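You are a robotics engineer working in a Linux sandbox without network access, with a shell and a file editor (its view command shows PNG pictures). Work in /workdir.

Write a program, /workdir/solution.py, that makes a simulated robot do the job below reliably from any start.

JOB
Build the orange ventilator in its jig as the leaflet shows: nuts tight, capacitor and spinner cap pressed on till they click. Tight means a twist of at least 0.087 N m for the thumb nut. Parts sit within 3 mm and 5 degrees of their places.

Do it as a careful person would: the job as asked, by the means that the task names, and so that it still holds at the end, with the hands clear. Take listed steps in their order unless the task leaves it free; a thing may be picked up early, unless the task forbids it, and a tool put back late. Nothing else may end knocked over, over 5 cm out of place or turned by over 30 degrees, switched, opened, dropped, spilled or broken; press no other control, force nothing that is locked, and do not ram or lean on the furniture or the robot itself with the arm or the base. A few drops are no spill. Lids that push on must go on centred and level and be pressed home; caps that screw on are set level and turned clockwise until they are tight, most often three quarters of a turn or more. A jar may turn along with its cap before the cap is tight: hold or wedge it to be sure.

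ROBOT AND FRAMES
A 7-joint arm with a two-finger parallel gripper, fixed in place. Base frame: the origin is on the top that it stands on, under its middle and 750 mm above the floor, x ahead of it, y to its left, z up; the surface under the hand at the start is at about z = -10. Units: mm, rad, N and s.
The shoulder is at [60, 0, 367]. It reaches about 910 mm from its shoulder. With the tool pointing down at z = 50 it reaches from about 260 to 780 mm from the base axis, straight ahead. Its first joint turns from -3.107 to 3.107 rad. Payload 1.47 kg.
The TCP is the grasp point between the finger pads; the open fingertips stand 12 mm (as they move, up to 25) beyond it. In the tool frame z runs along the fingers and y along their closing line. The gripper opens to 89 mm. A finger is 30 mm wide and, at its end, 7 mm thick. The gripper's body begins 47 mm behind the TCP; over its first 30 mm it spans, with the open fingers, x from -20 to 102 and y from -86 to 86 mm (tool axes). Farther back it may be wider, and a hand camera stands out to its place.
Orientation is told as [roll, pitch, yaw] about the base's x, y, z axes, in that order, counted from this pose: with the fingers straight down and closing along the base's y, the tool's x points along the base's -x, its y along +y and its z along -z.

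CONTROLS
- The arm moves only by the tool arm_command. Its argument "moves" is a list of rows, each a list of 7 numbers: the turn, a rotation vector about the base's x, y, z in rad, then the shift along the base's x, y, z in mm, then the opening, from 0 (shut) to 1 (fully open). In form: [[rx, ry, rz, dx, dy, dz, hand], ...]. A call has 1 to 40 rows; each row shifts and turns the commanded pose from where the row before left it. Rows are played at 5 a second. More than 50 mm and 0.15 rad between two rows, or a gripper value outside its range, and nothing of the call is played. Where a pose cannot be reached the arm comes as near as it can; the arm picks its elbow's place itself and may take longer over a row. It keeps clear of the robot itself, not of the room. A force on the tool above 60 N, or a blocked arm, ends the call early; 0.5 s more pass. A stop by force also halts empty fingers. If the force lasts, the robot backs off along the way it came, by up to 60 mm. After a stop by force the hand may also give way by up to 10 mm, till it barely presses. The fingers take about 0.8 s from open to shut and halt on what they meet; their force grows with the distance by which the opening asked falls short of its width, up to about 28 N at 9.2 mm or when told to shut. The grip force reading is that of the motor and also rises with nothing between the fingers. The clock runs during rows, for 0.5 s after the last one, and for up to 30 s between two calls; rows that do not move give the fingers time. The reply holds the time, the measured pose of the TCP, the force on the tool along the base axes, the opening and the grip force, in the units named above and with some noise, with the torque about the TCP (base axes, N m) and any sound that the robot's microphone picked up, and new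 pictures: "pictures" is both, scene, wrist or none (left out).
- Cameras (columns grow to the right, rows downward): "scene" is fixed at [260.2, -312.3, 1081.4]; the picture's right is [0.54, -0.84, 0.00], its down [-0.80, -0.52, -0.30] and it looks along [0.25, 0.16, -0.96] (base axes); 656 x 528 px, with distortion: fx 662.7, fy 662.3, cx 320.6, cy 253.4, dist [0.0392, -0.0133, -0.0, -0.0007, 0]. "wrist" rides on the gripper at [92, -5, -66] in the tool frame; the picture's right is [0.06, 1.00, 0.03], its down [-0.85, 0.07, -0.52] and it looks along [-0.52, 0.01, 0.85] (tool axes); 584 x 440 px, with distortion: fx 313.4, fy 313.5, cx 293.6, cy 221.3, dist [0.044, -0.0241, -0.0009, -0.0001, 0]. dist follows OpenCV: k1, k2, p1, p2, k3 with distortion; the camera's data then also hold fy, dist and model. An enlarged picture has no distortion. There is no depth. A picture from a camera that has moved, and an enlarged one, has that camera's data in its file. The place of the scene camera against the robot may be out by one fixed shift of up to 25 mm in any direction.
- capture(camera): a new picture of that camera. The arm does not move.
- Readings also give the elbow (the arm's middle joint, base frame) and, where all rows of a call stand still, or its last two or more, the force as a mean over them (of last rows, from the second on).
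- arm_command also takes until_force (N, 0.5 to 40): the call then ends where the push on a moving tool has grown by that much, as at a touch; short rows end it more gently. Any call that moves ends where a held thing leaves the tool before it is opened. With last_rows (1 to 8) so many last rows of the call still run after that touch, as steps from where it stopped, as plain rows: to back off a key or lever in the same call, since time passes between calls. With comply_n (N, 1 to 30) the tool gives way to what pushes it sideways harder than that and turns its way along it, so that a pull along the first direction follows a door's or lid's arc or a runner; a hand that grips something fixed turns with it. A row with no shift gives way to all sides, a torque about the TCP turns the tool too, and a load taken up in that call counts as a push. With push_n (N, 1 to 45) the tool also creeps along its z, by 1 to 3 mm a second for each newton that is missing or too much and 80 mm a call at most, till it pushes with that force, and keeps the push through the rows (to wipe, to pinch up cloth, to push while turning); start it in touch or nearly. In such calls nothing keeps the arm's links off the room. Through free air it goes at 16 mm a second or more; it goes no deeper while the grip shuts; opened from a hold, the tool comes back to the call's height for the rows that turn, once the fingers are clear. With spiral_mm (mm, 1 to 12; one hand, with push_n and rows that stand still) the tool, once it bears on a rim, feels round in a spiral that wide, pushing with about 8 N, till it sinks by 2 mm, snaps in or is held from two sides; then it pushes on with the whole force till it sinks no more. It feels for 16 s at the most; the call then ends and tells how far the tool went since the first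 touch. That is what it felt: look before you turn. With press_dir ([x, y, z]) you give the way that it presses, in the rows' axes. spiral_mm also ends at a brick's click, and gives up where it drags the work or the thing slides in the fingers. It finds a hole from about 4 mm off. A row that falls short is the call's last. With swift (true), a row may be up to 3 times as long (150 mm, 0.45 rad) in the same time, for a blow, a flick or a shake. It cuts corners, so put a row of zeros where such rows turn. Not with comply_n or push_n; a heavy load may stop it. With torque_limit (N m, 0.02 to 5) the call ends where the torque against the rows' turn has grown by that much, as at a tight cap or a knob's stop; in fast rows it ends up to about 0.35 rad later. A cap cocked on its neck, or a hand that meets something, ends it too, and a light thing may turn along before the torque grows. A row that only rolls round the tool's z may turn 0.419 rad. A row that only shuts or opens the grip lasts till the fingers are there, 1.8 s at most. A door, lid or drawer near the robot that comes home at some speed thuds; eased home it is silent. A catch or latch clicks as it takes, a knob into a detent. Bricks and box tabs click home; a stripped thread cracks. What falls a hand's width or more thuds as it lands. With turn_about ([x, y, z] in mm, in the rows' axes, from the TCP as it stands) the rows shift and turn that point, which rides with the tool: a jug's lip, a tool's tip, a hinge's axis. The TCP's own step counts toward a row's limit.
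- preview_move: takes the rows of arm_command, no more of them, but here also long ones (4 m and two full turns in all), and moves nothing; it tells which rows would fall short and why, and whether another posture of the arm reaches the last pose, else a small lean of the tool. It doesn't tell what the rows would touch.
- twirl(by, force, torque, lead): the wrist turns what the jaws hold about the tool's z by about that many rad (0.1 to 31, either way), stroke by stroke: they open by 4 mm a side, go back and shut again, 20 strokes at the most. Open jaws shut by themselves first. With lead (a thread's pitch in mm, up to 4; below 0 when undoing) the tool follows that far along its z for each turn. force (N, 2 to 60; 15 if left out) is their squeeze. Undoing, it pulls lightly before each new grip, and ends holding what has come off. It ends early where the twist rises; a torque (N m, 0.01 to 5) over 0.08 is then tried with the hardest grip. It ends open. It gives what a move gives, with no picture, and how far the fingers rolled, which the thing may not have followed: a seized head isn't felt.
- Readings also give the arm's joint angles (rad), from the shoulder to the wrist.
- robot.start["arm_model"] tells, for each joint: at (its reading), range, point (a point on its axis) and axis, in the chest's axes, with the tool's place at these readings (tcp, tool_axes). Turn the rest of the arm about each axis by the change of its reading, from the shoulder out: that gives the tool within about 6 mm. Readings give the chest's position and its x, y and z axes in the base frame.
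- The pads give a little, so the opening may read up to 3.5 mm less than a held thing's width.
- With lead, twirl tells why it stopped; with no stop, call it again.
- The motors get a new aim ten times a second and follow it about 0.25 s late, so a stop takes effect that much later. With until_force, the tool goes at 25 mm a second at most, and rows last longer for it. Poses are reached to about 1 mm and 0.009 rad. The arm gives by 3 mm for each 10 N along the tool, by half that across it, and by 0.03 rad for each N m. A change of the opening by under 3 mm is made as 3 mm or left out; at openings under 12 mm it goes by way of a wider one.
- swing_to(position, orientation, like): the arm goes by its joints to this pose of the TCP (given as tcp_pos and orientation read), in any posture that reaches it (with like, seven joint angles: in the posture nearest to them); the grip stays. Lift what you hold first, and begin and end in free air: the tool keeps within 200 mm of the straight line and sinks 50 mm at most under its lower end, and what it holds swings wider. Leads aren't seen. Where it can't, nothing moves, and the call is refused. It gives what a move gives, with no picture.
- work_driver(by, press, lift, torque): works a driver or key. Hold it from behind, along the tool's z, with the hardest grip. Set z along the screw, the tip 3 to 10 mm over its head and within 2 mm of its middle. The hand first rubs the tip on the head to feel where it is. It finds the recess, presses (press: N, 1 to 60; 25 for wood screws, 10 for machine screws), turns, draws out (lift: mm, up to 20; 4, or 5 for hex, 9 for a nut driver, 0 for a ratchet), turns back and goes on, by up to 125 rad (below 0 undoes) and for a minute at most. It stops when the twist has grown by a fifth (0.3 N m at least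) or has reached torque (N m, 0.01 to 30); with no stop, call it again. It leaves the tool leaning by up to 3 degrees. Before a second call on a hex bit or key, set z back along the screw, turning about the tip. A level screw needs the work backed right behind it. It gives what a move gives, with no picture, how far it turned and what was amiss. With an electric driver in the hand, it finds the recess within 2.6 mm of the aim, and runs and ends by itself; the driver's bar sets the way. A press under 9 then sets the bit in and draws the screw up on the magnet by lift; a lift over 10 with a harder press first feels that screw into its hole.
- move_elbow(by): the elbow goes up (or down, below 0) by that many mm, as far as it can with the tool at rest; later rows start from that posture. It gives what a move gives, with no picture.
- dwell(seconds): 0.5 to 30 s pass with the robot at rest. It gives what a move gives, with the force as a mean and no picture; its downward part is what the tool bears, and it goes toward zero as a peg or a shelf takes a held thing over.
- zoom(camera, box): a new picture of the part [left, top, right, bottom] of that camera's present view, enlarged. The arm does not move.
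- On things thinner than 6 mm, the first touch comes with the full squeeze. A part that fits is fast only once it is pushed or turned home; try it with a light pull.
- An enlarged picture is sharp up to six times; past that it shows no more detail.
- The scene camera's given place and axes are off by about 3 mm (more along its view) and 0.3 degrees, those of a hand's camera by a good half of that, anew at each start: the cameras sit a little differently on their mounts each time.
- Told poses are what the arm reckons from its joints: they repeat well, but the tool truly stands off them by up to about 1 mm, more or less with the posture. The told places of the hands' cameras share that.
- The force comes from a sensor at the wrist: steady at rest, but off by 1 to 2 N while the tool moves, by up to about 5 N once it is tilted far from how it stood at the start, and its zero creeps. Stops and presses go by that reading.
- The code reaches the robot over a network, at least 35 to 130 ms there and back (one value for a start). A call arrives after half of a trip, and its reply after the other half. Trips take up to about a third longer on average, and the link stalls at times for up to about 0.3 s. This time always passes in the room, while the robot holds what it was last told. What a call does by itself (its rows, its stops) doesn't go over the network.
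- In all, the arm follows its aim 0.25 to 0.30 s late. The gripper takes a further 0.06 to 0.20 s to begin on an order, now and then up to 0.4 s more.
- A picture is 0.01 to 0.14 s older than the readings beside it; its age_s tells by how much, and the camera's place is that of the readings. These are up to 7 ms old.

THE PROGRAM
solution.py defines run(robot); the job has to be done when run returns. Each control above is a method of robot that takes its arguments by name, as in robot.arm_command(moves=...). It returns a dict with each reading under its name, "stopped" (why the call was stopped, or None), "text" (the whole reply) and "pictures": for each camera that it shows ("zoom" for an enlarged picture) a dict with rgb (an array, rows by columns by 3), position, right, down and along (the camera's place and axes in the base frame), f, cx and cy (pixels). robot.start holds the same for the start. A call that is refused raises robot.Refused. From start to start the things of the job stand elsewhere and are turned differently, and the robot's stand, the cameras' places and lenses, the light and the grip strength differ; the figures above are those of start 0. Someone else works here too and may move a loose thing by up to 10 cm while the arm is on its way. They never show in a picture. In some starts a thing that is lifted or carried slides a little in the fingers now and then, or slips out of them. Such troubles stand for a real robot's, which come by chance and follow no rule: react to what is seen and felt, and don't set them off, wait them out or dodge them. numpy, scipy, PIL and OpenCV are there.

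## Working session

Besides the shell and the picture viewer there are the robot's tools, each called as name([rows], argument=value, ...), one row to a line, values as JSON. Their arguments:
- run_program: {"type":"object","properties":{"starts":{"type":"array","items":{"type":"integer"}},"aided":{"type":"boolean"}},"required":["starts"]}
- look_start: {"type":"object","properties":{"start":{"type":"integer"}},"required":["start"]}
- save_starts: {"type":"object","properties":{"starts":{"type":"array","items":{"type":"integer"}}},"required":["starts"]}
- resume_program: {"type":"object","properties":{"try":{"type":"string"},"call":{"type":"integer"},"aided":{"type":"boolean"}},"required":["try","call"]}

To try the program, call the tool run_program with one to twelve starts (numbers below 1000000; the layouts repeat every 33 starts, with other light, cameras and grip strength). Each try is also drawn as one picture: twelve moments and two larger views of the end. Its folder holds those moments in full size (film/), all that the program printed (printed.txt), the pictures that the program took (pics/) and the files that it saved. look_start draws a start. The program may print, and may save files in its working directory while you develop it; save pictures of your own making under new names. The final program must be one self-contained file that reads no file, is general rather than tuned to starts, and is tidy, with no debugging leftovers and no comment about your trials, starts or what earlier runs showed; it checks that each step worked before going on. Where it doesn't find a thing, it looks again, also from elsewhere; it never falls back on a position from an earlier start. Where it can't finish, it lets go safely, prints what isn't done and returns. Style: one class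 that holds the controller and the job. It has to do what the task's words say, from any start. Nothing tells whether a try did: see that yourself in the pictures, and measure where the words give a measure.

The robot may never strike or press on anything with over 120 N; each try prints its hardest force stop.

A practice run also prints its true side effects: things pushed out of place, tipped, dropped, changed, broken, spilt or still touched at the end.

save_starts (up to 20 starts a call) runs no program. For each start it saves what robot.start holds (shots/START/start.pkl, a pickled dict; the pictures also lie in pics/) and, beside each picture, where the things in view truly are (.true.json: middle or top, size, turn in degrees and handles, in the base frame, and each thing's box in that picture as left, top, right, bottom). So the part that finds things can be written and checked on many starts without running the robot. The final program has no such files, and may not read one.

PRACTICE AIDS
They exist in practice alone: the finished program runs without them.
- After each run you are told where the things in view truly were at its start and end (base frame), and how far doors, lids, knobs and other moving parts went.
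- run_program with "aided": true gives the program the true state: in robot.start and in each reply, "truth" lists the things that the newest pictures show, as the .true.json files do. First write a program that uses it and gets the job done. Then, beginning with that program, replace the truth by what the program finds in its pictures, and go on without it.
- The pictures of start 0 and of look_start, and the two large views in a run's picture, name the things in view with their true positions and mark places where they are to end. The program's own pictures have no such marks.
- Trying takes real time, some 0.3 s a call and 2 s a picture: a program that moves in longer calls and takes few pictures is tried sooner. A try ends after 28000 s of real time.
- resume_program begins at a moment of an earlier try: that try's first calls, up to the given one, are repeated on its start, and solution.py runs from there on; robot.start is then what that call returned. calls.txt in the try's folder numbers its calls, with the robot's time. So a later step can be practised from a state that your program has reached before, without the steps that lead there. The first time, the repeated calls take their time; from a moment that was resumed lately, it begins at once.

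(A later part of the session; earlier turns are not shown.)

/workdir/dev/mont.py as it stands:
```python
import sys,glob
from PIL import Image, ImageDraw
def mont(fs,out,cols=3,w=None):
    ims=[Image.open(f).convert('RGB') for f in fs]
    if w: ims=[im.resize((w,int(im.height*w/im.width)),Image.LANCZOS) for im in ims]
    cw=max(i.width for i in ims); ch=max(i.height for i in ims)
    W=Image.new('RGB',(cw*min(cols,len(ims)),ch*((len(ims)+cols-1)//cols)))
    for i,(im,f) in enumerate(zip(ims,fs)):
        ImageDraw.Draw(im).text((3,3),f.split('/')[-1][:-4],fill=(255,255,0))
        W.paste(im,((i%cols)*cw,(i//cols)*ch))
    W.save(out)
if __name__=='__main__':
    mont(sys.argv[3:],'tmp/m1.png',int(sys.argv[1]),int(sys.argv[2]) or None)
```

```bash
cd /workdir && cat src/d_hand.py src/h_job.py
```

```text
# ---------------------------------------------------------------- room for the hand

def hand_boxes(gap, closed):
    """The hand as boxes in the tool's frame: least corner, greatest corner, and the room that each wants."""
    tip, inner = tip_reach(closed), gap / 2
    boxes = [((-37, -50, -150), (37, 50, -75), 15), ((-25, -50, -75), (25, 50, -45), 10),
             ((-14, -min(inner + 49, 86), -85), (14, min(inner + 49, 86), -38), 12),
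             ((-55, -16, -117), (-33, 16, -78), 15), ((20, -25, -110), (107, 18, -58), 15),
             ((-50, -50, -300), (50, 50, -150), 25)]
    for low, high, near, far in ((closed / 2 + 1, inner + 7, tip - 8, tip), (closed / 2 + 1, inner + 13, tip - 38, tip - 8),
                                 (inner, inner + 30, -40, tip - 38)):
        boxes += [((-15, low, near), (15, high, far), 6), ((-15, -high, near), (15, -low, far), 6)]
    return [np.array(column, float) for column in zip(*boxes)]


def hand_points(gap, closed, step):
    return np.vstack([block(low, high, step) for low, high, _ in zip(*hand_boxes(gap, closed))])


HAND_CORNERS = hand_points(70.0, 10.0, 500)
WRIST_SWEEP = circle(70 + ARM_RADIUS, -220.0)[:, :3]


def crowding(obstacles, place, axes, gap, closed):
    """How badly the hand would be hemmed in at this pose: 0 with room all round, 1 or more at a touch."""
    low, high, room = hand_boxes(gap, closed)
    local = (obstacles[np.linalg.norm(obstacles - place, axis=1) < 330] - place) @ axes
    if not len(local):
        return 0.0
    clear = np.maximum(low[:, None] - local, local - high[:, None]).max(-1).min(1)
    return float((np.maximum(1 - clear / room, 0) ** 2).sum())


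# ---------------------------------------------------------------- grips and seats

def make_grip(offset, lean, width, tips, spot, pitch=None, past=None, cost=0.0, aside=0.0):
    """A way to take a part.

    The camera stands `offset` round from the part's y. The lowest corner of the pads is `tips` over the table and
    `past` beyond the part's point `spot`. With `pitch` the grip only serves to set the part down elsewhere, tipped so.
    The hand comes and goes `aside` toward its camera.
    """
    if past is None:
        past = np.clip(2 / np.tan(abs(lean) + 1e-6), 3, 15)
    return SimpleNamespace(offset=offset, lean=lean, width=width, tips=tips, spot=spot, pitch=pitch, past=past, cost=cost,
                           aside=aside)


def upright_grips(name):
    """Grips on a standing part that it can be put in with."""
    part = KINDS[name]
    if name == "impeller":
        between_blades = ((-37, -0.65, 10.0, 3.5), (-32, -0.45, 12.0, 3.5), (-92, 0.45, 12.0, 3.5),
                          (-40, 0.0, 13.0, 3.5), (-100, 0.0, 13.0, 26.5))
        return [make_grip(np.radians(offset + third), lean, part.width, tips, (0, 0, 0), past=past, cost=0.1 * (tips - 10))
                for offset, lean, tips, past in between_blades for third in (0, 120, 240)]
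    if name == "capacitor":
        return [make_grip(-face * QUARTER, 0.0, part.width, part.tips, (5 * face, 0, 0)) for face in (1, -1)]
    return [make_grip(offset, lean, part.width, part.tips, (0, 0, 0), cost=0.3 * abs(lean))
            for offset in (SIDES[3::6] if name == "front shell" else SIDES)
            for lean in ((0.0, -0.25, -0.5, -0.7, 0.25, 0.45) if name == "rotor" else (0.0,))]


def tipping_grip(name, pose):
    """The leaning grip on a fallen part that stands it up, or lays it on its side, when the hand leans the other way."""
    part, pitch = KINDS[name], pitch_of(pose.axes)
    goal = 0.0 if abs(pitch) < 2.0 else QUARTER if 0 < pitch < 2.9 else -QUARTER
    top = unit(pose.axes @ turn([0.0, -goal, 0.0]) @ UP * [1, 1, 0])
    offset, angle = bearing(-top) - bearing(pose.axes[:, 1]), abs(wrap(pitch - goal))
    spot = (60.0 if name == "rotor" else part.middle) * UP
    height = ((spot - part.points) @ pose.axes[2]).max()
    if name == "rotor":
        return make_grip(offset, 0.7 - angle, part.width, max(height - 12, 2.0), spot, past=0.0)
    lean = 0.61 * angle
    reach = ((part.points - spot) @ pose.axes.T @ top).min() + 1.5 + 30 * np.cos(lean)
    if name != "capacitor":
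        reach = min(reach, (height - 1.5) / np.tan(lean))
    return make_grip(offset, -lean, part.width, 1.5, spot, goal, past=reach)


def grips(name, pose):
    """All ways to take a part in this pose; those that only carry it to a better place cost more."""
    part, pitch = KINDS[name], pitch_of(pose.axes)
    upright = abs(pitch) < 0.5
    ways = upright_grips(name) if upright else [tipping_grip(name, pose)]
    if name == "capacitor":
        holds = [(offset, 33.8, 2.0) for offset in (-QUARTER, QUARTER)]
        holds += [(offset, 16.4 if abs(np.cos(pitch)) > 0.5 else 24.4, 2.0) for offset in (0, np.pi)]
    elif not upright:
        holds = [(offset, 2 * part.radius, part.radius / 3) for offset in (SIDES if abs(pitch) > 2.5 else SIDES[6::12])]
        holds += [(offset, part.height, 1.5) for offset in (0, np.pi) if name in TUMBLES and abs(np.cos(pitch)) < 0.2]
    else:
        holds = [(offset, part.width, part.tips if part.radius > 20 else 1.5) for offset in SIDES]
    if upright and name in ("rotor", "impeller"):
        return ways
    for offset, width, tips in holds:
        carry = partial(make_grip, offset, width=width, tips=tips, spot=part.middle * UP, pitch=pitch)
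        ways += [carry(lean, cost=CARRY_COST + 0.3 * abs(lean)) for lean in (0.0, -0.25, -0.5, -0.75, 0.25, 0.45)]
        ways += [carry(lean, past=past, cost=CARRY_COST + cost, aside=10.0)
                 for lean, past, cost in ((0.0, 25.0, 0.1), (0.12, 25.0, 0.15), (0.17, 26.5, 0.4))]
    return ways


def make_step(name, entry, home, mark, lift=0.0, place=(0.0, 0.0), force=5.0, yaws=(), drop=0.0, travel=0.0, snug=False,
              hidden=False):
    """A step of the leaflet.

    The part's foot enters its seat at the height `entry` and comes to rest at `home`. It is let go `drop` over that,
    or is pressed or screwed down from there by `travel`. `mark` is the outline, `lift` over the table, by which the
    seat is sighted; `yaws` are the turns that fit. A `snug` part may stick on its way and is then pushed on; a `hidden`
    one has to be lifted out of its seat to be looked at.
    """
    return SimpleNamespace(name=name, entry=entry, home=home, mark=mark, lift=lift, place=place, force=force, yaws=yaws,
                           drop=drop, travel=travel, snug=snug, hidden=hidden)


PROBES = [(radius * heading(2.4 * k), 0.015 * radius * (0, 1, -1)[k % 3])
          for k, radius in enumerate([0.0, 0.0, *np.linspace(1.0, 2.8, 14)])]
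STEPS = [make_step("capacitor", POCKET_TOP, 33.4, pocket_outline, place=(POCKET_OUT, 0.0), yaws=(0.0, np.pi), travel=1.2),
         make_step("bush", 26.1, 21.2, seat_outline, force=6.0),
         make_step("stator", 52.0, 28.3, jig_outline, force=10.0),
         make_step("rotor", 62.0, 22.9, jig_outline, force=6.0, hidden=True),
         make_step("spacer", 142.0, 57.4, shaft_outline, 22.9, drop=12.5),
         make_step("bush", 142.0, 69.2, shaft_outline, 22.9),
         make_step("front shell", 142.0, 50.4, studs_outline, force=12.0, yaws=tuple(SIDES[3::6])),
         *[make_step(name, STUD_TOP, home, partial(thread_edges, stud=stud), place=stud[:2], force=3.5, travel=travel)
           for name, home, travel in (("grommet", 82.6, 0.0), ("nut", 98.2, 4.4)) for stud in stud_places()],
         make_step("impeller", 142.0, 111.4, shaft_outline, 22.9, force=6.0, snug=True),
         make_step("cap", 142.0, 134.0, hub_outline, 111.4, travel=1.2)]

    # ------------------------------------------------------------ nuts and snap fits

    def twirl(self, sign, **options):
        """Turns the nut between the fingers on (1) or off (-1); gives how far they rolled and the twist that stopped them."""
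        text = self.note(self.robot.twirl(by=31 * sign, force=15, lead=0.7 * sign, **options))["text"]
        self.opening = self.gap
        if self.gap < 5:
            self.last_met["nut"] = point(self.tcp, self.table)
            raise Trouble("a nut fell off its stud")
        slipping = re.search(r"at about ([\d.]+) N m", text)
        return self.reply["fingers rolled"], float(slipping[1]) if slipping else NUT_TORQUE * ("rose to the torque" in text)

    def tighten(self):
        """Runs the nut in the fingers down its stud till it is tight; takes it off again if it binds too soon."""
        middle, nut, total = self.held_pose().place, self.held, 0.0
        self.held = None
        if apart(middle, self.tcp) > 1.0:
            self.grip(nut.gap + 8)
            self.move(point(middle, self.tcp[2]))
        for _ in range(5):
            rolled, twist = self.twirl(1, torque=NUT_TORQUE)
            total += rolled
            if twist > 1.4 * NUT_TIGHT:
                break
        if total > 20 and twist >= NUT_TIGHT:
            self.move(self.aim + 25 * UP, step=10.0, rest=0)
            return
        for _ in range(4):
            self.twirl(-1)
            if self.gap < nut.gap + 3:
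                self.opening, self.held = 0.0, nut
                raise Trouble("a nut does not run down its stud")
        raise Trouble("a nut sticks on its stud", final=True)

    def push(self, slant):
        """Presses harder and harder till it clicks or something gives way; `slant` is the level force for each newton down."""
        start, aim, rest = self.tcp, self.tcp, self.force
        bending = 0.55 * heading(bearing(start[:2] - SHOULDER))
        for _ in range(20):
            force = self.force - rest
            if self.clicked or force[2] > PRESS_FORCE or apart(self.tcp, start) > 2.5 or start[2] - self.tcp[2] > 6:
                break
            shift = 2 * (1.5 * slant - bending - UP) + 0.4 * point(force + force[2] * slant, 0)
            aim = self.tcp if self.move(self.aim + shift, rest=2) else aim + shift
        self.aim = aim
        self.play(self.rows_to(start, self.aim_axes, 8.0) + self.rows_to(start + 10 * UP, self.aim_axes) + self.still(1))

    def press(self, step):
        """Presses a part home with the shut fingertips.

        The pocket overhangs the shell, which stands loose in the jig and would tip: there the push slants toward the axis.
        """
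        outward = self.jig.axes @ point(step.place, 0) / POCKET_OUT
        top = self.seated(step, step.home + KINDS[step.name].height).place + tip_reach(0) * UP + 2 * outward
        self.move(point(self.tcp, top[2] + 10))
        self.grip(0.0)
        for slant in (0.36, 0.46, 0.28, 0.55, 0.4):
            if not self.clicked:
                self.move(top + 10 * UP, tool_axes(side_of(self.aim_axes)), rest=2)
                self.lower(top - 6 * UP, 2.0, step=2.0)
                self.push(-slant * outward)
        if not self.clicked:
            raise Trouble(f"the {step.name} does not click", final=True)

    def push_down(self, step):
        """Pushes a part down to the shaft's shoulder, with a fingertip on either side of the shaft."""
        top = self.seated(step, step.home + KINDS[step.name].height).place + tip_reach(14) * UP
        poses = [(top, tool_axes(side_of(self.axes) + turned)) for turned in SIDES]
        axes = poses[self.roomiest(poses, 14, 14, 0.05 * np.abs(wrap(SIDES)))[0] or 0][1]
        self.move(point(self.tcp, max(self.tcp[2], top[2] + 45)), rest=0)
        self.opening = 14.0
        self.travel(top + 40 * UP, axes)
        self.lower(top - 8 * UP, 8.0, step=2.5)
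        if self.tcp[2] > top[2] + 1:
            self.lower(top - 15 * UP, 40.0, step=1.5)
        if self.tcp[2] > top[2] + 3:
            raise Trouble(f"the {step.name} does not go down to its seat", final=True)
        self.move(self.aim + 25 * UP, step=10.0, rest=0)

    # ------------------------------------------------------------ the job

    def make_room(self):
        """Moves the cap if it lies where the impeller's blades would bar the way to it."""
        if apart(self.likeliest("cap").pose.place, self.jig.place) < KINDS["impeller"].radius * self.scale + 70:
            self.set_down(self.take(self.spot("cap")).pitch or 0.0)

    def do(self, step):
        part = KINDS[step.name]
        if step.name == "impeller":
            self.make_room()
        self.fetch(step.name)
        self.clicked = False
        yaw = self.put(step)
        if step.name == "nut":
            self.tighten()
        else:
            self.let_go()
            if step.travel:
                self.press(step)
            if step.snug:
                self.push_down(step)
        self.loose[step.name] -= 1
        shape = column(part.radius, -step.home, part.height) if step.name == "impeller" else part.points
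        self.built.append(placed(self.seated(step, step.home - step.travel, yaw), shape))

    def recover(self):
        """Frees the hand after a step went wrong."""
        self.move(self.aim + 30 * UP, step=10)
        self.raise_elbow()
        if self.held:
            self.set_down(self.held.pitch)

    def attempt(self, action, *arguments, tries=8):
        for count in range(1, tries + 1):
            try:
                if count > 1:
                    self.recover()
                return action(*arguments)
            except Trouble as trouble:
                if trouble.final or count == tries:
                    raise
                print(f"Trying again: {trouble}.")

    def withdraw(self):
        """Leaves the hand empty and well clear of the work."""
        self.recover()
        self.move(point(self.tcp, max(self.tcp[2], self.table + BLIND_HEIGHT)))
        self.grip(FULL_GAP)

    def build(self):
        """Does the steps in their order; whatever stops them, the hand lets go safely and what is left is told."""
        left = list(STEPS)
        try:
            for action in (self.find_jig, self.survey, self.feel_table):
                self.attempt(action)
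            while left:
                self.attempt(self.do, left[0])
                left.pop(0)
            print("The ventilator is built.")
        except Exception as trouble:
            print(f"Stopped: {trouble}. Not done: {', '.join(step.name for step in left)}.")
        try:
            self.attempt(self.withdraw, tries=2)
        except (Trouble, self.robot.Refused) as trouble:
            print(f"The hand is not clear: {trouble}.")


def run(robot):
    Assembler(robot).build()
```

```bash
cd /workdir && P=runs/051_start24/pics; python3 dev/mont.py 3 520 $P/234_wrist.png $P/238_zoom.png $P/242_zoom.png $P/247_zoom.png $P/248_zoom.png $P/257_wrist.png; cat dev/harness.py | head -120; cat dev/t1.py
```

```text
# ================= dev harness
import pickle, traceback, os, re, sys
np.set_printoptions(precision=2, suppress=True, linewidth=200)
LOG = open('log.txt', 'w')
def log(*a):
    print(*a, file=LOG, flush=True)
CUR = []
TRUTH = {}
NAMES = {'bronze bush': 'bush', 'wound stator': 'stator', 'motor rotor': 'rotor', 'nylon spacer': 'spacer', 'front shell': 'front shell', 'black grommet': 'grommet', 'fan impeller': 'impeller', 'thumb nut': 'nut', 'run capacitor': 'capacitor', 'spinner cap': 'cap'}
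_note = Assembler.note
def note(self, reply):
    CUR[:] = [self]; return _note(self, reply)
Assembler.note = note
def err(r):
    if not CUR: return ''
    a = CUR[0]; ax = Rotation.from_euler('xyz', r['orientation']).as_matrix() @ TOOL_DOWN
    return f" e{(r['tcp_pos'] - a.aim).round(1).tolist()} r{(turn_vector(ax @ a.aim_axes.T) * 1e3).round().astype(int).tolist()}".replace(', ', ',')
class Counting:
    def __init__(s, robot, n=0, chest=None):
        s._r, s.n, s.start, s.Refused = robot, n, robot.start, robot.Refused
    def __getattr__(s, name):
        f = getattr(s._r, name)
        def call(**k):
            s.n += 1
            try:
                r = f(**k)
            except s._r.Refused as e:
                log(f'#{s.n} {name} REFUSED', str(e)[:200]); raise
            if name in ('zoom', 'capture'): TRUTH['last'] = r.get('truth')
            elif name == 'preview_move': log(f'#{s.n} preview', r['text'][-130:])
            else:
                extra = [l for l in r['text'].split('\n') if not re.match(r'(time|tcp_pos|orientation|wrist_force|ft_torque|finger_gap|grip_force|joint angles|elbow|chest|joints allow|mean force|truth)', l)]
                o = {a: b for a, b in k.items() if a not in ('moves', 'position', 'orientation', 'like', 'press_dir')}
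                log(f"#{s.n} t{r['time']:.0f} {name[:5]}{len(k.get('moves', []))} {o or ''} p{r['tcp_pos']}{err(r)} F{r['wrist_force']} gap{r['finger_gap']} gf{r['grip_force']} q3={r['joint angles'][2]:.1f}", ' | '.join(extra)[:400])
            return r
        return call
_fit = fit
FITS = [0]
def snap(rgb, w=420):
    FITS[0] += 1
    cv2.imwrite(f'f{FITS[0]:03d}.jpg', cv2.resize(rgb, (w, rgb.shape[0] * w // rgb.shape[1]), interpolation=cv2.INTER_AREA)[..., ::-1]); return FITS[0]
_refit, _slipped = refit, slipped
def refit(view, outline, pose, *a, **k):
    return shown(_refit(view, outline, pose, *a, **k), [view], outline, pose)
def slipped(view, name, pose, *a, **k):
    return shown(_slipped(view, name, pose, *a, **k), [view], KINDS[name].outline, pose)
def fit(views, outline, pose, *a, **k):
    return shown(_fit(views, outline, pose, *a, **k), views, outline, pose)
def shown(r, views, outline, pose):
    who = sys._getframe(2).f_code.co_name
    if who in ('recognise', 'scan_jig', '<listcomp>', 'refit', 'slipped'): return r
    im = views[0].rgb.copy()
    for u, v in drawn(views[0], outline, r)[1]:
        cv2.circle(im, (int(u * 16), int(v * 16)), 20, (255, 0, 255), -1, cv2.LINE_AA, 4)
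    n = snap(im); t = ''
    name = [k for k, v in KINDS.items() if v.outline is outline]
    try:
        c = placed(r, KINDS[name[0]].height / 2 * UP); L = TRUTH['last']; L = L['things'] if isinstance(L, dict) else L
        x = min([x for x in L if NAMES.get(x['name']) == name[0]], key=lambda x: np.linalg.norm(x['centre'] - c))
        t = f"true-est {(x['centre'] - c).round(1)} tilt {x['tilt']} foot {x['foot_top_z'][0]}"
    except Exception: pass
    log(f'  f{n} {who} {name[0] if name else ""} m{r.match:.2f} at {r.place} moved {r.place - pose.place} turn {np.degrees(turn_vector(r.axes @ pose.axes.T)).round(1)} s{r.scale:.3f} {t}')
    return r
def traced(name, after=None, before=None):
    f = getattr(Assembler, name)
    def g(self, *a, **k):
        if before: log(before(self, *a, **k))
        r = f(self, *a, **k)
        if after: log(after(self, r, *a, **k))
        return r
    setattr(Assembler, name, g)
def things_text(a):
    return ' '.join(f"{t.name}({t.points.mean(0)[0]:.0f},{t.points.mean(0)[1]:.0f}{',p%.0f' % np.degrees(pitch_of(t.pose.axes)) if t.name and abs(pitch_of(t.pose.axes)) > .3 else ''})" for t in a.things)
traced('identify', lambda a, r, m, size, t: f"  id size {size:.0f} at {m[:2]} -> {r.name} {r.pose.match if r.name else 0:.2f}")
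traced('survey', lambda a, r: '  things ' + things_text(a))
traced('take', lambda a, w, t: f"  took {t.name} off {np.degrees(wrap(w.offset)):.0f} lean {w.lean:.2f} tips {w.tips:.1f} pitch {w.pitch} gap {a.gap} held {a.held.place}")
traced('put', lambda a, r, s: f"  put {s.name} foot {a.foot_height():.1f} (home {s.home}) aside {(a.held_pose().place - a.seated(s, 0).place)[:2]}")
traced('feel_table', lambda a, r: f"  table {a.table:.2f} scale {a.scale:.3f} fix {a.mount_fix}")
traced('do', before=lambda a, s: f"== STEP {[k for k, x in enumerate(STEPS) if x is s][0]} {s.name}")
_T = Trouble.__init__
def _Ti(self, text, final=False):
    log('  !! TROUBLE', text); _T(self, text, final)
Trouble.__init__ = _Ti
def lean_views(x):
    if isinstance(x, SimpleNamespace) and hasattr(x, 'tones'): x.tones = None; x.edges = {}
    elif isinstance(x, dict): [lean_views(v) for v in x.values()]
    elif isinstance(x, (list, tuple)): [lean_views(v) for v in x]
    return x
def save_state(a, tag):
    d = {k: v for k, v in vars(a).items() if k not in ('robot', 'reply', 'cells') and not callable(v)}
    d['clutter'] = np.float32(d['clutter']); d['cell0'] = None if a.cells is None else a.cells[0, 0, 2]
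    import gzip; pickle.dump((a.robot.n, a.robot.start['chest position'], lean_views(d)), gzip.open(f'state_{tag}.pkl', 'wb'))
    log(f'== state {tag} at call {a.robot.n}')
def load_state(robot, path):
    import gzip; n, chest, d = pickle.load(gzip.open(path, 'rb'))
    a = Assembler.__new__(Assembler); vars(a).update(d)
    a.robot = Counting(robot, n); a.reply = robot.start; CUR[:] = [a]
    a.cells = a.jig.place + level_grid(6 * UP, MAP_HALF, MAP_STEP) @ a.jig.axes.T; a.cells[..., 2] = a.cell0
    return a
def guarded(f):
    def run(robot):
        try:
            f(robot)
        except Exception:
            log(traceback.format_exc()); print(traceback.format_exc()[-500:])
    return run
def peek(a, z=60, side=2, half=75):
    a.opening = 89; a.look_at(a.jig.place + z * UP, 230, bearing(a.jig.place[:2] - SHOULDER) + side); v = a.close_up(a.jig.place + z * UP, half)
    log('  peek f%d' % snap(v.rgb, 600)); return v
def prepare(robot):
    a = Assembler(Counting(robot)); a.attempt(a.find_jig); a.attempt(a.survey); a.attempt(a.feel_table); save_state(a, 0); return a
def seen_seated(a, step):
    part = KINDS[step.name]
    if step.name in ('impeller', 'front shell'): return
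    pose = a.seated(step, step.home - step.travel, 0)
    fit([a.view_of(part.outline, pose, 8)], part.outline, pose, freedom(across=0.5, up=3))
def steps(a, which):
    for k in which:
traced('do', lambda a, r, s: save_state(a, [k for k, x in enumerate(STEPS) if x is s][0] + 1) or '')
traced('feel_table', lambda a, r: save_state(a, 0) or '')
def ending(a):
    peek(a, 80, 2.2, 85); peek(a, 80, -1.2, 85); a.withdraw()
@guarded
def run(robot):
    a = Assembler(Counting(robot)); a.build(); ending(a)
```

View /workdir/tmp/m1.png

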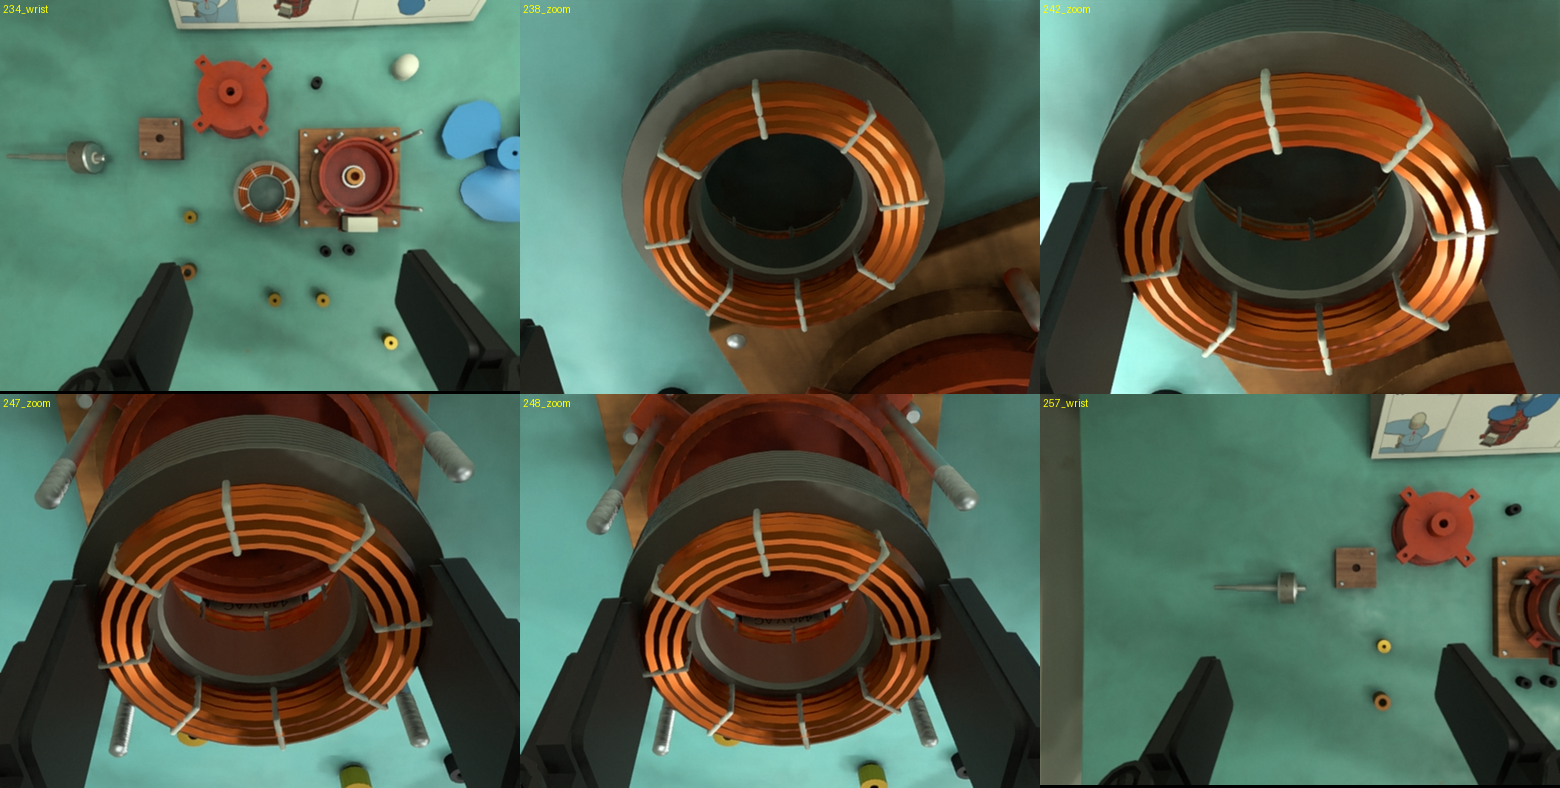

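```bash
cd /workdir && P=runs/051_start24/pics; ls $P | grep png | tr '\n' ' ' | cut -c1-3000; wc -l runs/051_start24/calls.txt; sed -n 1,60p runs/051_start24/calls.txt | tr '\n' ';'
```

```text
000_scene.png 000_wrist.png 007_wrist.png 008_zoom.png 013_zoom.png 018_zoom.png 022_zoom.png 026_zoom.png 032_wrist.png 033_zoom.png 034_zoom.png 035_zoom.png 036_zoom.png 037_zoom.png 038_zoom.png 039_zoom.png 041_zoom.png 042_zoom.png 043_zoom.png 044_zoom.png 045_zoom.png 046_zoom.png 047_zoom.png 048_zoom.png 049_zoom.png 051_zoom.png 052_zoom.png 053_zoom.png 054_zoom.png 055_zoom.png 059_wrist.png 060_zoom.png 061_zoom.png 062_zoom.png 063_zoom.png 064_zoom.png 065_zoom.png 066_zoom.png 067_zoom.png 072_wrist.png 084_wrist.png 089_zoom.png 094_zoom.png 103_wrist.png 104_zoom.png 105_zoom.png 108_wrist.png 112_zoom.png 117_zoom.png 124_zoom.png 134_zoom.png 138_zoom.png 145_zoom.png 154_zoom.png 158_zoom.png 164_zoom.png 165_zoom.png 209_wrist.png 213_zoom.png 218_zoom.png 224_zoom.png 225_zoom.png 234_wrist.png 238_zoom.png 242_zoom.png 247_zoom.png 248_zoom.png 257_wrist.png 261_zoom.png 266_zoom.png 275_wrist.png 276_zoom.png 277_zoom.png 280_wrist.png 283_wrist.png 284_zoom.png 285_zoom.png 286_zoom.png 290_wrist.png 291_zoom.png 292_zoom.png 293_zoom.png 294_zoom.png 296_zoom.png 297_zoom.png 298_zoom.png 299_zoom.png 300_zoom.png 301_zoom.png 305_wrist.png 306_zoom.png 307_zoom.png 308_zoom.png 313_wrist.png 314_zoom.png 315_zoom.png 316_zoom.png 317_zoom.png 318_zoom.png 324_wrist.png 325_zoom.png 328_wrist.png 329_zoom.png 335_wrist.png 336_zoom.png 337_zoom.png 338_zoom.png 339_zoom.png 340_zoom.png 341_zoom.png 342_zoom.png 343_zoom.png 344_zoom.png 346_zoom.png 347_zoom.png 348_zoom.png 349_zoom.png 350_zoom.png 351_zoom.png 352_zoom.png 353_zoom.png 354_zoom.png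 355_zoom.png 356_zoom.png 359_wrist.png 360_zoom.png 361_zoom.png 365_wrist.png 366_zoom.png 371_wrist.png 372_zoom.png 373_zoom.png 374_zoom.png 375_zoom.png 378_wrist.png 379_zoom.png 380_zoom.png 381_zoom.png 382_zoom.png 383_zoom.png 384_zoom.png 385_zoom.png 386_zoom.png 387_zoom.png 388_zoom.png 391_wrist.png 392_zoom.png 393_zoom.png 394_zoom.png 398_wrist.png 399_zoom.png 400_zoom.png 404_wrist.png 408_wrist.png 409_zoom.png 410_zoom.png 413_wrist.png 414_zoom.png 415_zoom.png 416_zoom.png 417_zoom.png 418_zoom.png 419_zoom.png 420_zoom.png 421_zoom.png 422_zoom.png 423_zoom.png 424_zoom.png 425_zoom.png 426_zoom.png 427_zoom.png 428_zoom.png 429_zoom.png 430_zoom.png 431_zoom.png 432_zoom.png 433_zoom.png 434_zoom.png 435_zoom.png 436_zoom.png 440_wrist.png 441_zoom.png 442_zoom.png 445_wrist.png 446_zoom.png 
404 runs/051_start24/calls.txt
1 3.9 s arm_command;2 5.2 s arm_command;3 8.2 s swing_to;4 12.7 s arm_command;5 12.8 s capture;6 13.1 s zoom;7 14.2 s arm_command;8 17.2 s arm_command;9 20.7 s arm_command;10 20.8 s zoom;11 21.9 s arm_command;12 24.8 s arm_command;13 26.1 s arm_command;14 26.3 s zoom;15 30.1 s arm_command;16 31.2 s arm_command;17 31.3 s zoom;18 35.0 s arm_command;19 38.5 s arm_command;20 38.6 s zoom;21 39.9 s arm_command;22 43.9 s arm_command;23 45.4 s swing_to;24 46.5 s arm_command;25 46.6 s capture;26 47.0 s zoom;27 47.2 s zoom;28 47.4 s zoom;29 47.8 s zoom;30 48.1 s zoom;31 48.8 s zoom;32 49.5 s zoom;33 50.1 s zoom;34 50.7 s zoom;35 51.2 s zoom;36 51.9 s zoom;37 52.4 s zoom;38 53.0 s zoom;39 53.5 s zoom;40 54.1 s zoom;41 54.7 s zoom;42 55.4 s zoom;43 56.1 s zoom;44 56.7 s zoom;45 57.2 s zoom;46 57.9 s zoom;47 64.2 s arm_command;48 65.2 s arm_command;49 65.4 s capture;50 65.7 s zoom;51 65.9 s zoom;52 66.6 s zoom;53 67.2 s zoom;54 67.8 s zoom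;55 68.4 s zoom;56 69.1 s zoom;57 69.7 s zoom;58 76.4 s arm_command;59 77.5 s arm_command;60 77.7 s capture;
```

```bash
cd /workdir && P=runs/051_start24/pics; python3 dev/mont.py 3 520 $P/000_scene.png $P/261_zoom.png $P/266_zoom.png $P/275_wrist.png $P/280_wrist.png $P/283_wrist.png; cat src/e_arm.py
```

```text
class Trouble(Exception):
    """A step went wrong; `final` tells that it is of no use to try it again."""

    def __init__(self, text, final=False):
        super().__init__(text)
        self.final = final


class Assembler:
    """Drives the robot through the job."""

    def __init__(self, robot):
        self.robot = robot
        self.model = robot.start["arm_model"]
        self.aim_axes, self.clicked = np.eye(3), False
        self.note(robot.start)
        self.opening = self.gap
        self.lens = make_view(robot.start["pictures"]["wrist"])
        self.lens_place = (self.lens.eye - self.tcp) @ self.axes
        self.lens_axes = self.axes.T @ self.lens.axes
        self.mount_fix = np.zeros(6)
        self.table, self.scale = -6.0, 1.0
        self.jig = None
        self.things, self.clutter, self.built = [], np.zeros((0, 3)), []
        self.cells = self.bare = self.seen = self.bounds = self.table_tone = None
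        self.loose = Counter({name: part.count for name, part in KINDS.items()})
        self.last_met, self.not_there, self.lenience = {}, [], 0.0
        self.held = None

    # ------------------------------------------------------------ the arm

    def note(self, reply):
        self.reply = reply
        self.tcp = np.array(reply["tcp_pos"], float)
        self.axes = Rotation.from_euler("xyz", reply["orientation"]).as_matrix() @ TOOL_DOWN
        self.joints = np.array(reply["joint angles"], float)
        self.force = np.array(reply["wrist_force"], float)
        self.gap = float(reply["finger_gap"])
        self.clicked |= any(sound in reply["text"].partition("heard")[2] for sound in ("snap", "click"))
        self.aim = self.tcp
        if angle_between(self.axes, self.aim_axes) > 0.012:
            self.aim_axes = self.axes
        return reply

    def forward(self, joints):
        """The tool's place and axes at these joint angles, and each joint's axis and a point on it."""
        turned, shift = np.eye(3), np.array(self.robot.start["chest position"], float)
        lines, points = [], []
        for axis, pivot, angle in zip(unit(np.array(self.model["axis"])), np.array(self.model["point"]),
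                                      joints - self.model["at"]):
            lines.append(turned @ axis)
            points.append(turned @ pivot + shift)
            own = cv2.Rodrigues(axis * angle)[0]
            shift, turned = shift + turned @ (pivot - own @ pivot), turned @ own
        return (turned @ self.model["tcp"] + shift, turned @ np.array(self.model["tool_axes"]).T,
                np.array(lines), np.array(points))

    def near_wall(self, place, axes):
        """Whether the hand, its camera or the wrist would pass the back or an end of the table, as far as that is known."""
        if self.bounds is None:
            return False
        local = ((place + HAND_CORNERS @ axes.T - self.jig.place) @ self.jig.axes)[:, :2]
        room = np.maximum(6, -0.12 * HAND_CORNERS[:, 2:])
        return (local - room < self.bounds[0]).any() or (local + room > self.bounds[1]).any()

    def posture(self, place, axes):
        """Joint angles for this pose with the elbow straight up; None where they come near a limit."""
        if place[2] > 200 and apart(place, SHOULDER) < 240 or self.near_wall(place, axes):
            return None
        azimuth = bearing(place[:2] - SHOULDER)
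        joints = np.array([azimuth, 0.4, 0.0, 1.9, 0.0, 0.9, wrap(azimuth - side_of(axes))])
        free = [0, 1, 3, 4, 5, 6]
        for _ in range(40):
            at, now, lines, points = self.forward(joints)
            error = np.r_[(place - at) / 300, cv2.Rodrigues(axes @ now.T)[0].ravel()]
            if np.linalg.norm(error) < 5e-4:
                low, high = np.array(self.model["range"]).T
                inside = (joints > low + 0.05).all() and (joints < high - 0.05).all()
                return joints if inside and joints[3] > 0.55 and abs(joints[4]) < (1.6 if joints[5] > 0.25 else 0.6) else None
            slopes = np.vstack([np.cross(lines, at - points).T / 300, lines.T])[:, free]
            step = slopes.T @ np.linalg.solve(slopes @ slopes.T + 1e-3 * np.eye(6), error)
            joints[free] += step * min(1.0, 0.4 / np.abs(step).max())
        return None

    def play(self, rows, **options):
        for first in range(0, len(rows), 40):
            self.note(self.robot.arm_command(moves=np.array(rows[first:first + 40], float).tolist(), **options))
            if self.held and self.gap < self.held.gap - 4:
                self.last_met[self.held.name] = point(self.tcp, self.table)
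                name, self.held = self.held.name, None
                raise Trouble(f"the {name} slipped out of the fingers")
            if self.reply["stopped"]:
                break
        return self.reply["stopped"]

    def rows_to(self, place, axes, step=45.0):
        shift, twist = place - self.aim, turn_vector(axes @ self.aim_axes.T)
        count = int(max(1, np.ceil(np.linalg.norm(shift) / step), np.ceil(np.linalg.norm(twist) / 0.14)))
        self.aim, self.aim_axes = np.array(place, float), axes
        return [[*twist / count, *shift / count, self.opening / FULL_GAP]] * count

    def still(self, count):
        return [[0, 0, 0, 0, 0, 0, self.opening / FULL_GAP]] * count

    def move(self, place=None, axes=None, step=45.0, rest=1, **options):
        """A straight move; tells why it was stopped, if it was."""
        rows = self.rows_to(self.tcp if place is None else place, self.aim_axes if axes is None else axes, step)
        return self.play(rows + self.still(0 if options else rest), **options)

    def way_across(self, place, axes):
        """Poses on the way to this one, round the robot's base; the wrist turns far only with the fingers straight down."""
        azimuths = np.array([bearing(at[:2] - SHOULDER) for at in (self.aim, place)])
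        middles = azimuths - [self.joints[6], 0.0]
        sides = middles + wrap([side_of(self.aim_axes), side_of(axes)] - middles)
        stops = [np.r_[at, side, turn_vector(tool_axes(side).T @ turned)]
                 for at, side, turned in zip((self.aim, place), sides, (self.aim_axes, axes))]
        if np.ptp(sides - azimuths) > 0.6:
            stops[1:1] = [np.r_[self.within_reach(stop[:3], tool_axes(azimuth)), stop[3], 0, 0, 0]
                          for stop, azimuth in zip(stops, azimuths)]
        for start, end in zip(stops, stops[1:]):
            change, nearest = end - start, min(300.0, apart(start, SHOULDER), apart(end, SHOULDER))
            count = max(np.linalg.norm(change[:3]) / 42, abs(change[3]) / 0.14, np.linalg.norm(change[4:]) / 0.12)
            for stop in np.linspace(start, end, int(np.ceil(count)) + 1)[1:]:
                out = stop[:2] - SHOULDER
                yield point(SHOULDER + unit(out) * max(np.linalg.norm(out), nearest), stop[2]), tool_axes(stop[3]) @ turn(stop[4:])

    def within_reach(self, place, axes):
        """The nearest place at this height, toward the middle of the arm's range, that the tool reaches with these axes."""
        missing = MID_REACH - apart(place, SHOULDER)
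        for shift in np.arange(0.0, min(abs(missing), 210), 20):
            near = place + np.sign(missing) * shift * heading(bearing(place[:2] - SHOULDER))
            if self.posture(near, axes) is not None:
                return near
        return place

    def raised(self, poses):
        """The poses, lifted till the hand and its load pass over all that stands on the table."""
        places = np.array([place for place, _ in poses])
        heights = np.full(len(poses), BLIND_HEIGHT)
        if len(self.clutter):
            points, relief = self.obstacles(), np.zeros(self.bare.shape)
            np.maximum.at(relief, self.cell_of(points), points[:, 2] - self.table)
            tallest = max((KINDS[name].height for name in +self.loose), default=0) * self.scale
            relief = np.maximum(ndimage.maximum_filter(relief, 31), tallest)
            load = [placed(self.held, KINDS[self.held.name].points)] if self.held else []
            body = np.vstack([hand_points(max(self.gap, self.opening), min(self.gap, self.opening), 25), WRIST_SWEEP] + load)
            heights = np.array([(relief[self.cell_of(place + body @ axes.T)] - body @ axes[2]).max() for place, axes in poses])
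            along = np.r_[0, np.cumsum(np.linalg.norm(np.diff(places[:, :2], axis=0), axis=1) + 10)]
            heights = (np.minimum(heights + 15, TOP_HEIGHT) - 0.7 * np.abs(along - along[:, None])).max(1)
        places[:, 2] = np.maximum(places[:, 2], self.table + heights)
        return [(self.within_reach(place, axes), axes) for place, (_, axes) in zip(places, poses)]

    def way_to(self, place, axes):
        """The poses from over the hand to over this place; lifting them can move them aside, so it is done twice."""
        return self.raised(self.raised([(self.aim, self.aim_axes), *self.way_across(place, axes)]))

    def clear_of_robot(self, place, axes):
        """Whether the arm gets to this pose without meeting its own body."""
        if min(apart(place, SHOULDER), apart(place - 260 * axes[:, 2], SHOULDER)) > 340:
            return True
        way = self.way_to(place, axes)
        way = way[::len(way) // 34 + 1] + [(at, axes) for at in np.linspace(way[-1][0], place, 5)]
        rows = [[*turn_vector(next_axes @ last_axes.T), *(at - last), 0.6]
                for (last, last_axes), (at, next_axes) in zip([(self.aim, self.aim_axes)] + way, way)]
        return "fall short" not in self.robot.preview_move(moves=np.array(rows).tolist())["text"]

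    def follow(self, poses, step=49.0, **options):
        stopped = self.play([row for at, axes in poses for row in self.rows_to(at, axes, step)], **options)
        if stopped or np.linalg.norm(self.tcp - poses[-1][0]) > 10:
            raise Trouble("the arm did not get where it was sent")

    def raise_elbow(self):
        """Takes the elbow back to straight up where it has drifted aside."""
        joints = self.posture(self.aim, self.aim_axes)
        if abs(self.joints[2]) > 0.3 and joints is not None:
            stray = np.linalg.norm(self.forward((joints + self.joints) / 2)[0] - self.forward(joints)[0])
            if stray > 10:
                self.move(self.aim + min(stray, 60) * UP)
            angles = Rotation.from_matrix(self.aim_axes @ TOOL_DOWN).as_euler("xyz")
            try:
                self.note(self.robot.swing_to(position=self.aim.tolist(), orientation=angles.tolist(), like=joints.tolist()))
            except self.robot.Refused:
                self.note(self.robot.move_elbow(by=150))

    def travel(self, place, axes):
        """Goes to a pose over the top of all that stands on the table, and comes down to it gently."""
        place = np.array(place, float)
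        if np.linalg.norm(place - self.aim) > 25 or angle_between(axes, self.aim_axes) > 0.15:
            way = self.way_to(place, axes)
            if np.linalg.norm(way[0][0] - self.aim) > 3:
                self.follow(way[:1])
            self.follow(way[1:])
            self.raise_elbow()
        self.follow([(place, axes), (place, axes)], 10.0, until_force=8.0)

    def arm_fits(self, place, axes, obstacles):
        """Whether the arm can come down to this pose with its wrist and forearm clear of the obstacles."""
        postures = [self.posture(place + rise * UP, axes) for rise in (0, 70)]
        if any(joints is None for joints in postures):
            return False
        elbow, wrist = self.forward(postures[0])[3][3:5]
        return cdist(np.linspace(elbow, wrist, 9), obstacles).min() > ARM_RADIUS + 12 and self.clear_of_robot(place, axes)

    def roomiest(self, poses, gap, closed, extra=0.0, but=None):
        """Which of these tool poses is within reach and leaves the hand most room, and how hemmed in it is there."""
        obstacles = self.obstacles(but)
        with_robot = np.vstack([obstacles, TRUNK + self.table * UP])
        costs = extra + np.array([crowding(with_robot, place, axes, gap, closed)
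                                  + 0.01 * wrap(side_of(axes) - bearing(place[:2] - SHOULDER)) ** 2 for place, axes in poses])
        for index in np.argsort(costs):
            if self.arm_fits(*poses[index], obstacles):
                return index, costs[index]
        return None, np.inf

    # ------------------------------------------------------------ the cameras

    def picture(self, camera="wrist"):
        view = make_view(self.robot.capture(camera=camera)["pictures"][camera])
        return remount(view, self.mount_fix) if camera == "wrist" else view

    def wrist_view(self):
        """The wrist camera where it is now, without a new picture."""
        view = SimpleNamespace(**vars(self.lens))
        view.eye, view.axes = self.tcp + self.axes @ self.lens_place, self.axes @ self.lens_axes
        return remount(view, self.mount_fix)

    def close_up(self, points, margin):
        """An enlarged wrist picture that takes in these points and a margin about them."""
        view, points = self.wrist_view(), np.atleast_2d(points)
        pixels = project(view, points)
        pad = margin * view.focal[0] / max(((points - view.eye) @ view.axes[:, 2]).min(), 50.0)
        size = np.array(view.rgb.shape[1::-1])
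        low, high = np.clip(pixels.min(0) - pad, 0, size - 20), np.clip(pixels.max(0) + pad, 20, size)
        box = [int(v) for v in (*low, *np.maximum(high, low + 20))]
        return remount(make_view(self.robot.zoom(camera="wrist", box=box)["pictures"]["zoom"]), self.mount_fix)

    def look_down(self, target, height, side):
        """Takes the wrist camera over the target, looking straight down, as near to `side` as can be reached."""
        for pull in (0, 60, -60, 120, -120, 200):
            eye = point(target[:2] - pull * unit(target[:2] - SHOULDER), self.table + height)
            for offset in sorted(np.arange(-3.0, 3.1, 0.25), key=abs):
                down = -heading(side + offset)
                axes = np.array([np.cross(down, -UP), down, -UP]).T @ self.lens_axes.T
                place = eye - axes @ self.lens_place
                if self.posture(place, axes) is not None:
                    return self.travel(place, axes)
        raise Trouble("no view from above can be reached")

    def look_at(self, target, distance, side):
        """Puts the target in the middle of the wrist camera's picture, with the fingers down."""
        axes = tool_axes(side)
        self.travel(target - axes @ (self.lens_axes[:, 2] * distance + self.lens_place), axes)

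    # ------------------------------------------------------------ the jig

    def sight_jig(self, guess):
        """Looks down on a place; the jig's pose and the picture of it if it is there."""
        self.look_down(guess, 330, bearing(guess[:2] - SHOULDER) + 1.6)
        for place in jig_sightings(self.picture(), self.table + 34)[:2]:
            view = self.close_up(place, 80)
            for centre in jig_sightings(view, self.table + 34)[:1]:
                seat = sweep(view, seat_outline, make_pose(point(centre, self.table)), 10)
                seat = fit([view], seat_outline, seat, freedom(across=2, up=3, scale=0.03), (5, 3, 2))
                pose = make_pose(seat.place, pocket_bearing(view, seat.place, self.table)[0])
                pose = fit([view], jig_outline, pose, freedom(across=2, up=5, yaw=0.03, scale=0.03), (12, 9, 6, 4, 3, 2))
                if pose.match > 0.55:
                    return pose, view
        return None, None

    def find_jig(self):
        """Finds the jig, and from views all round it the kit's scale, the table and the camera's true mount."""
        places = jig_sightings(make_view(self.robot.start["pictures"]["scene"]), 25)[:2]
        places += [point(SHOULDER, 0) + 470 * heading(azimuth) for azimuth in (-0.2, 0.5, -0.9, 0.15, -0.55, -1.3)]
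        for place in places:
            pose, top = self.sight_jig(place)
            if pose is not None:
                break
        else:
            raise Trouble("the jig was not found")
        azimuth, views = bearing(pose.place[:2] - SHOULDER), [top]
        for side, distance, aside in ((2.5, 230, 0), (1.1, 300, 60), (-1.1, 300, -60), (-2.5, 230, 0)):
            self.look_at(pose.place + 60 * UP + aside * heading(azimuth + side + np.pi / 2), distance, azimuth + side)
            views.append(self.close_up(np.vstack([placed(pose, stud_places() + STUD_TOP * UP), pose.place + 20 * UP]), 14))
        self.jig = fit(views, jig_outline, pose, freedom(across=3, up=5, yaw=0.03, scale=0.03),
                       (10, 9, 7, 5, 4, 3, 2, 2), search=12, mount=np.array([2, 2, 2, 0.003, 0.003, 0.003]))
        if self.jig.match < 0.5:
            raise Trouble("the views of the jig do not agree")
        self.mount_fix, self.table, self.scale = self.jig.fix, self.jig.place[2], self.jig.scale
```

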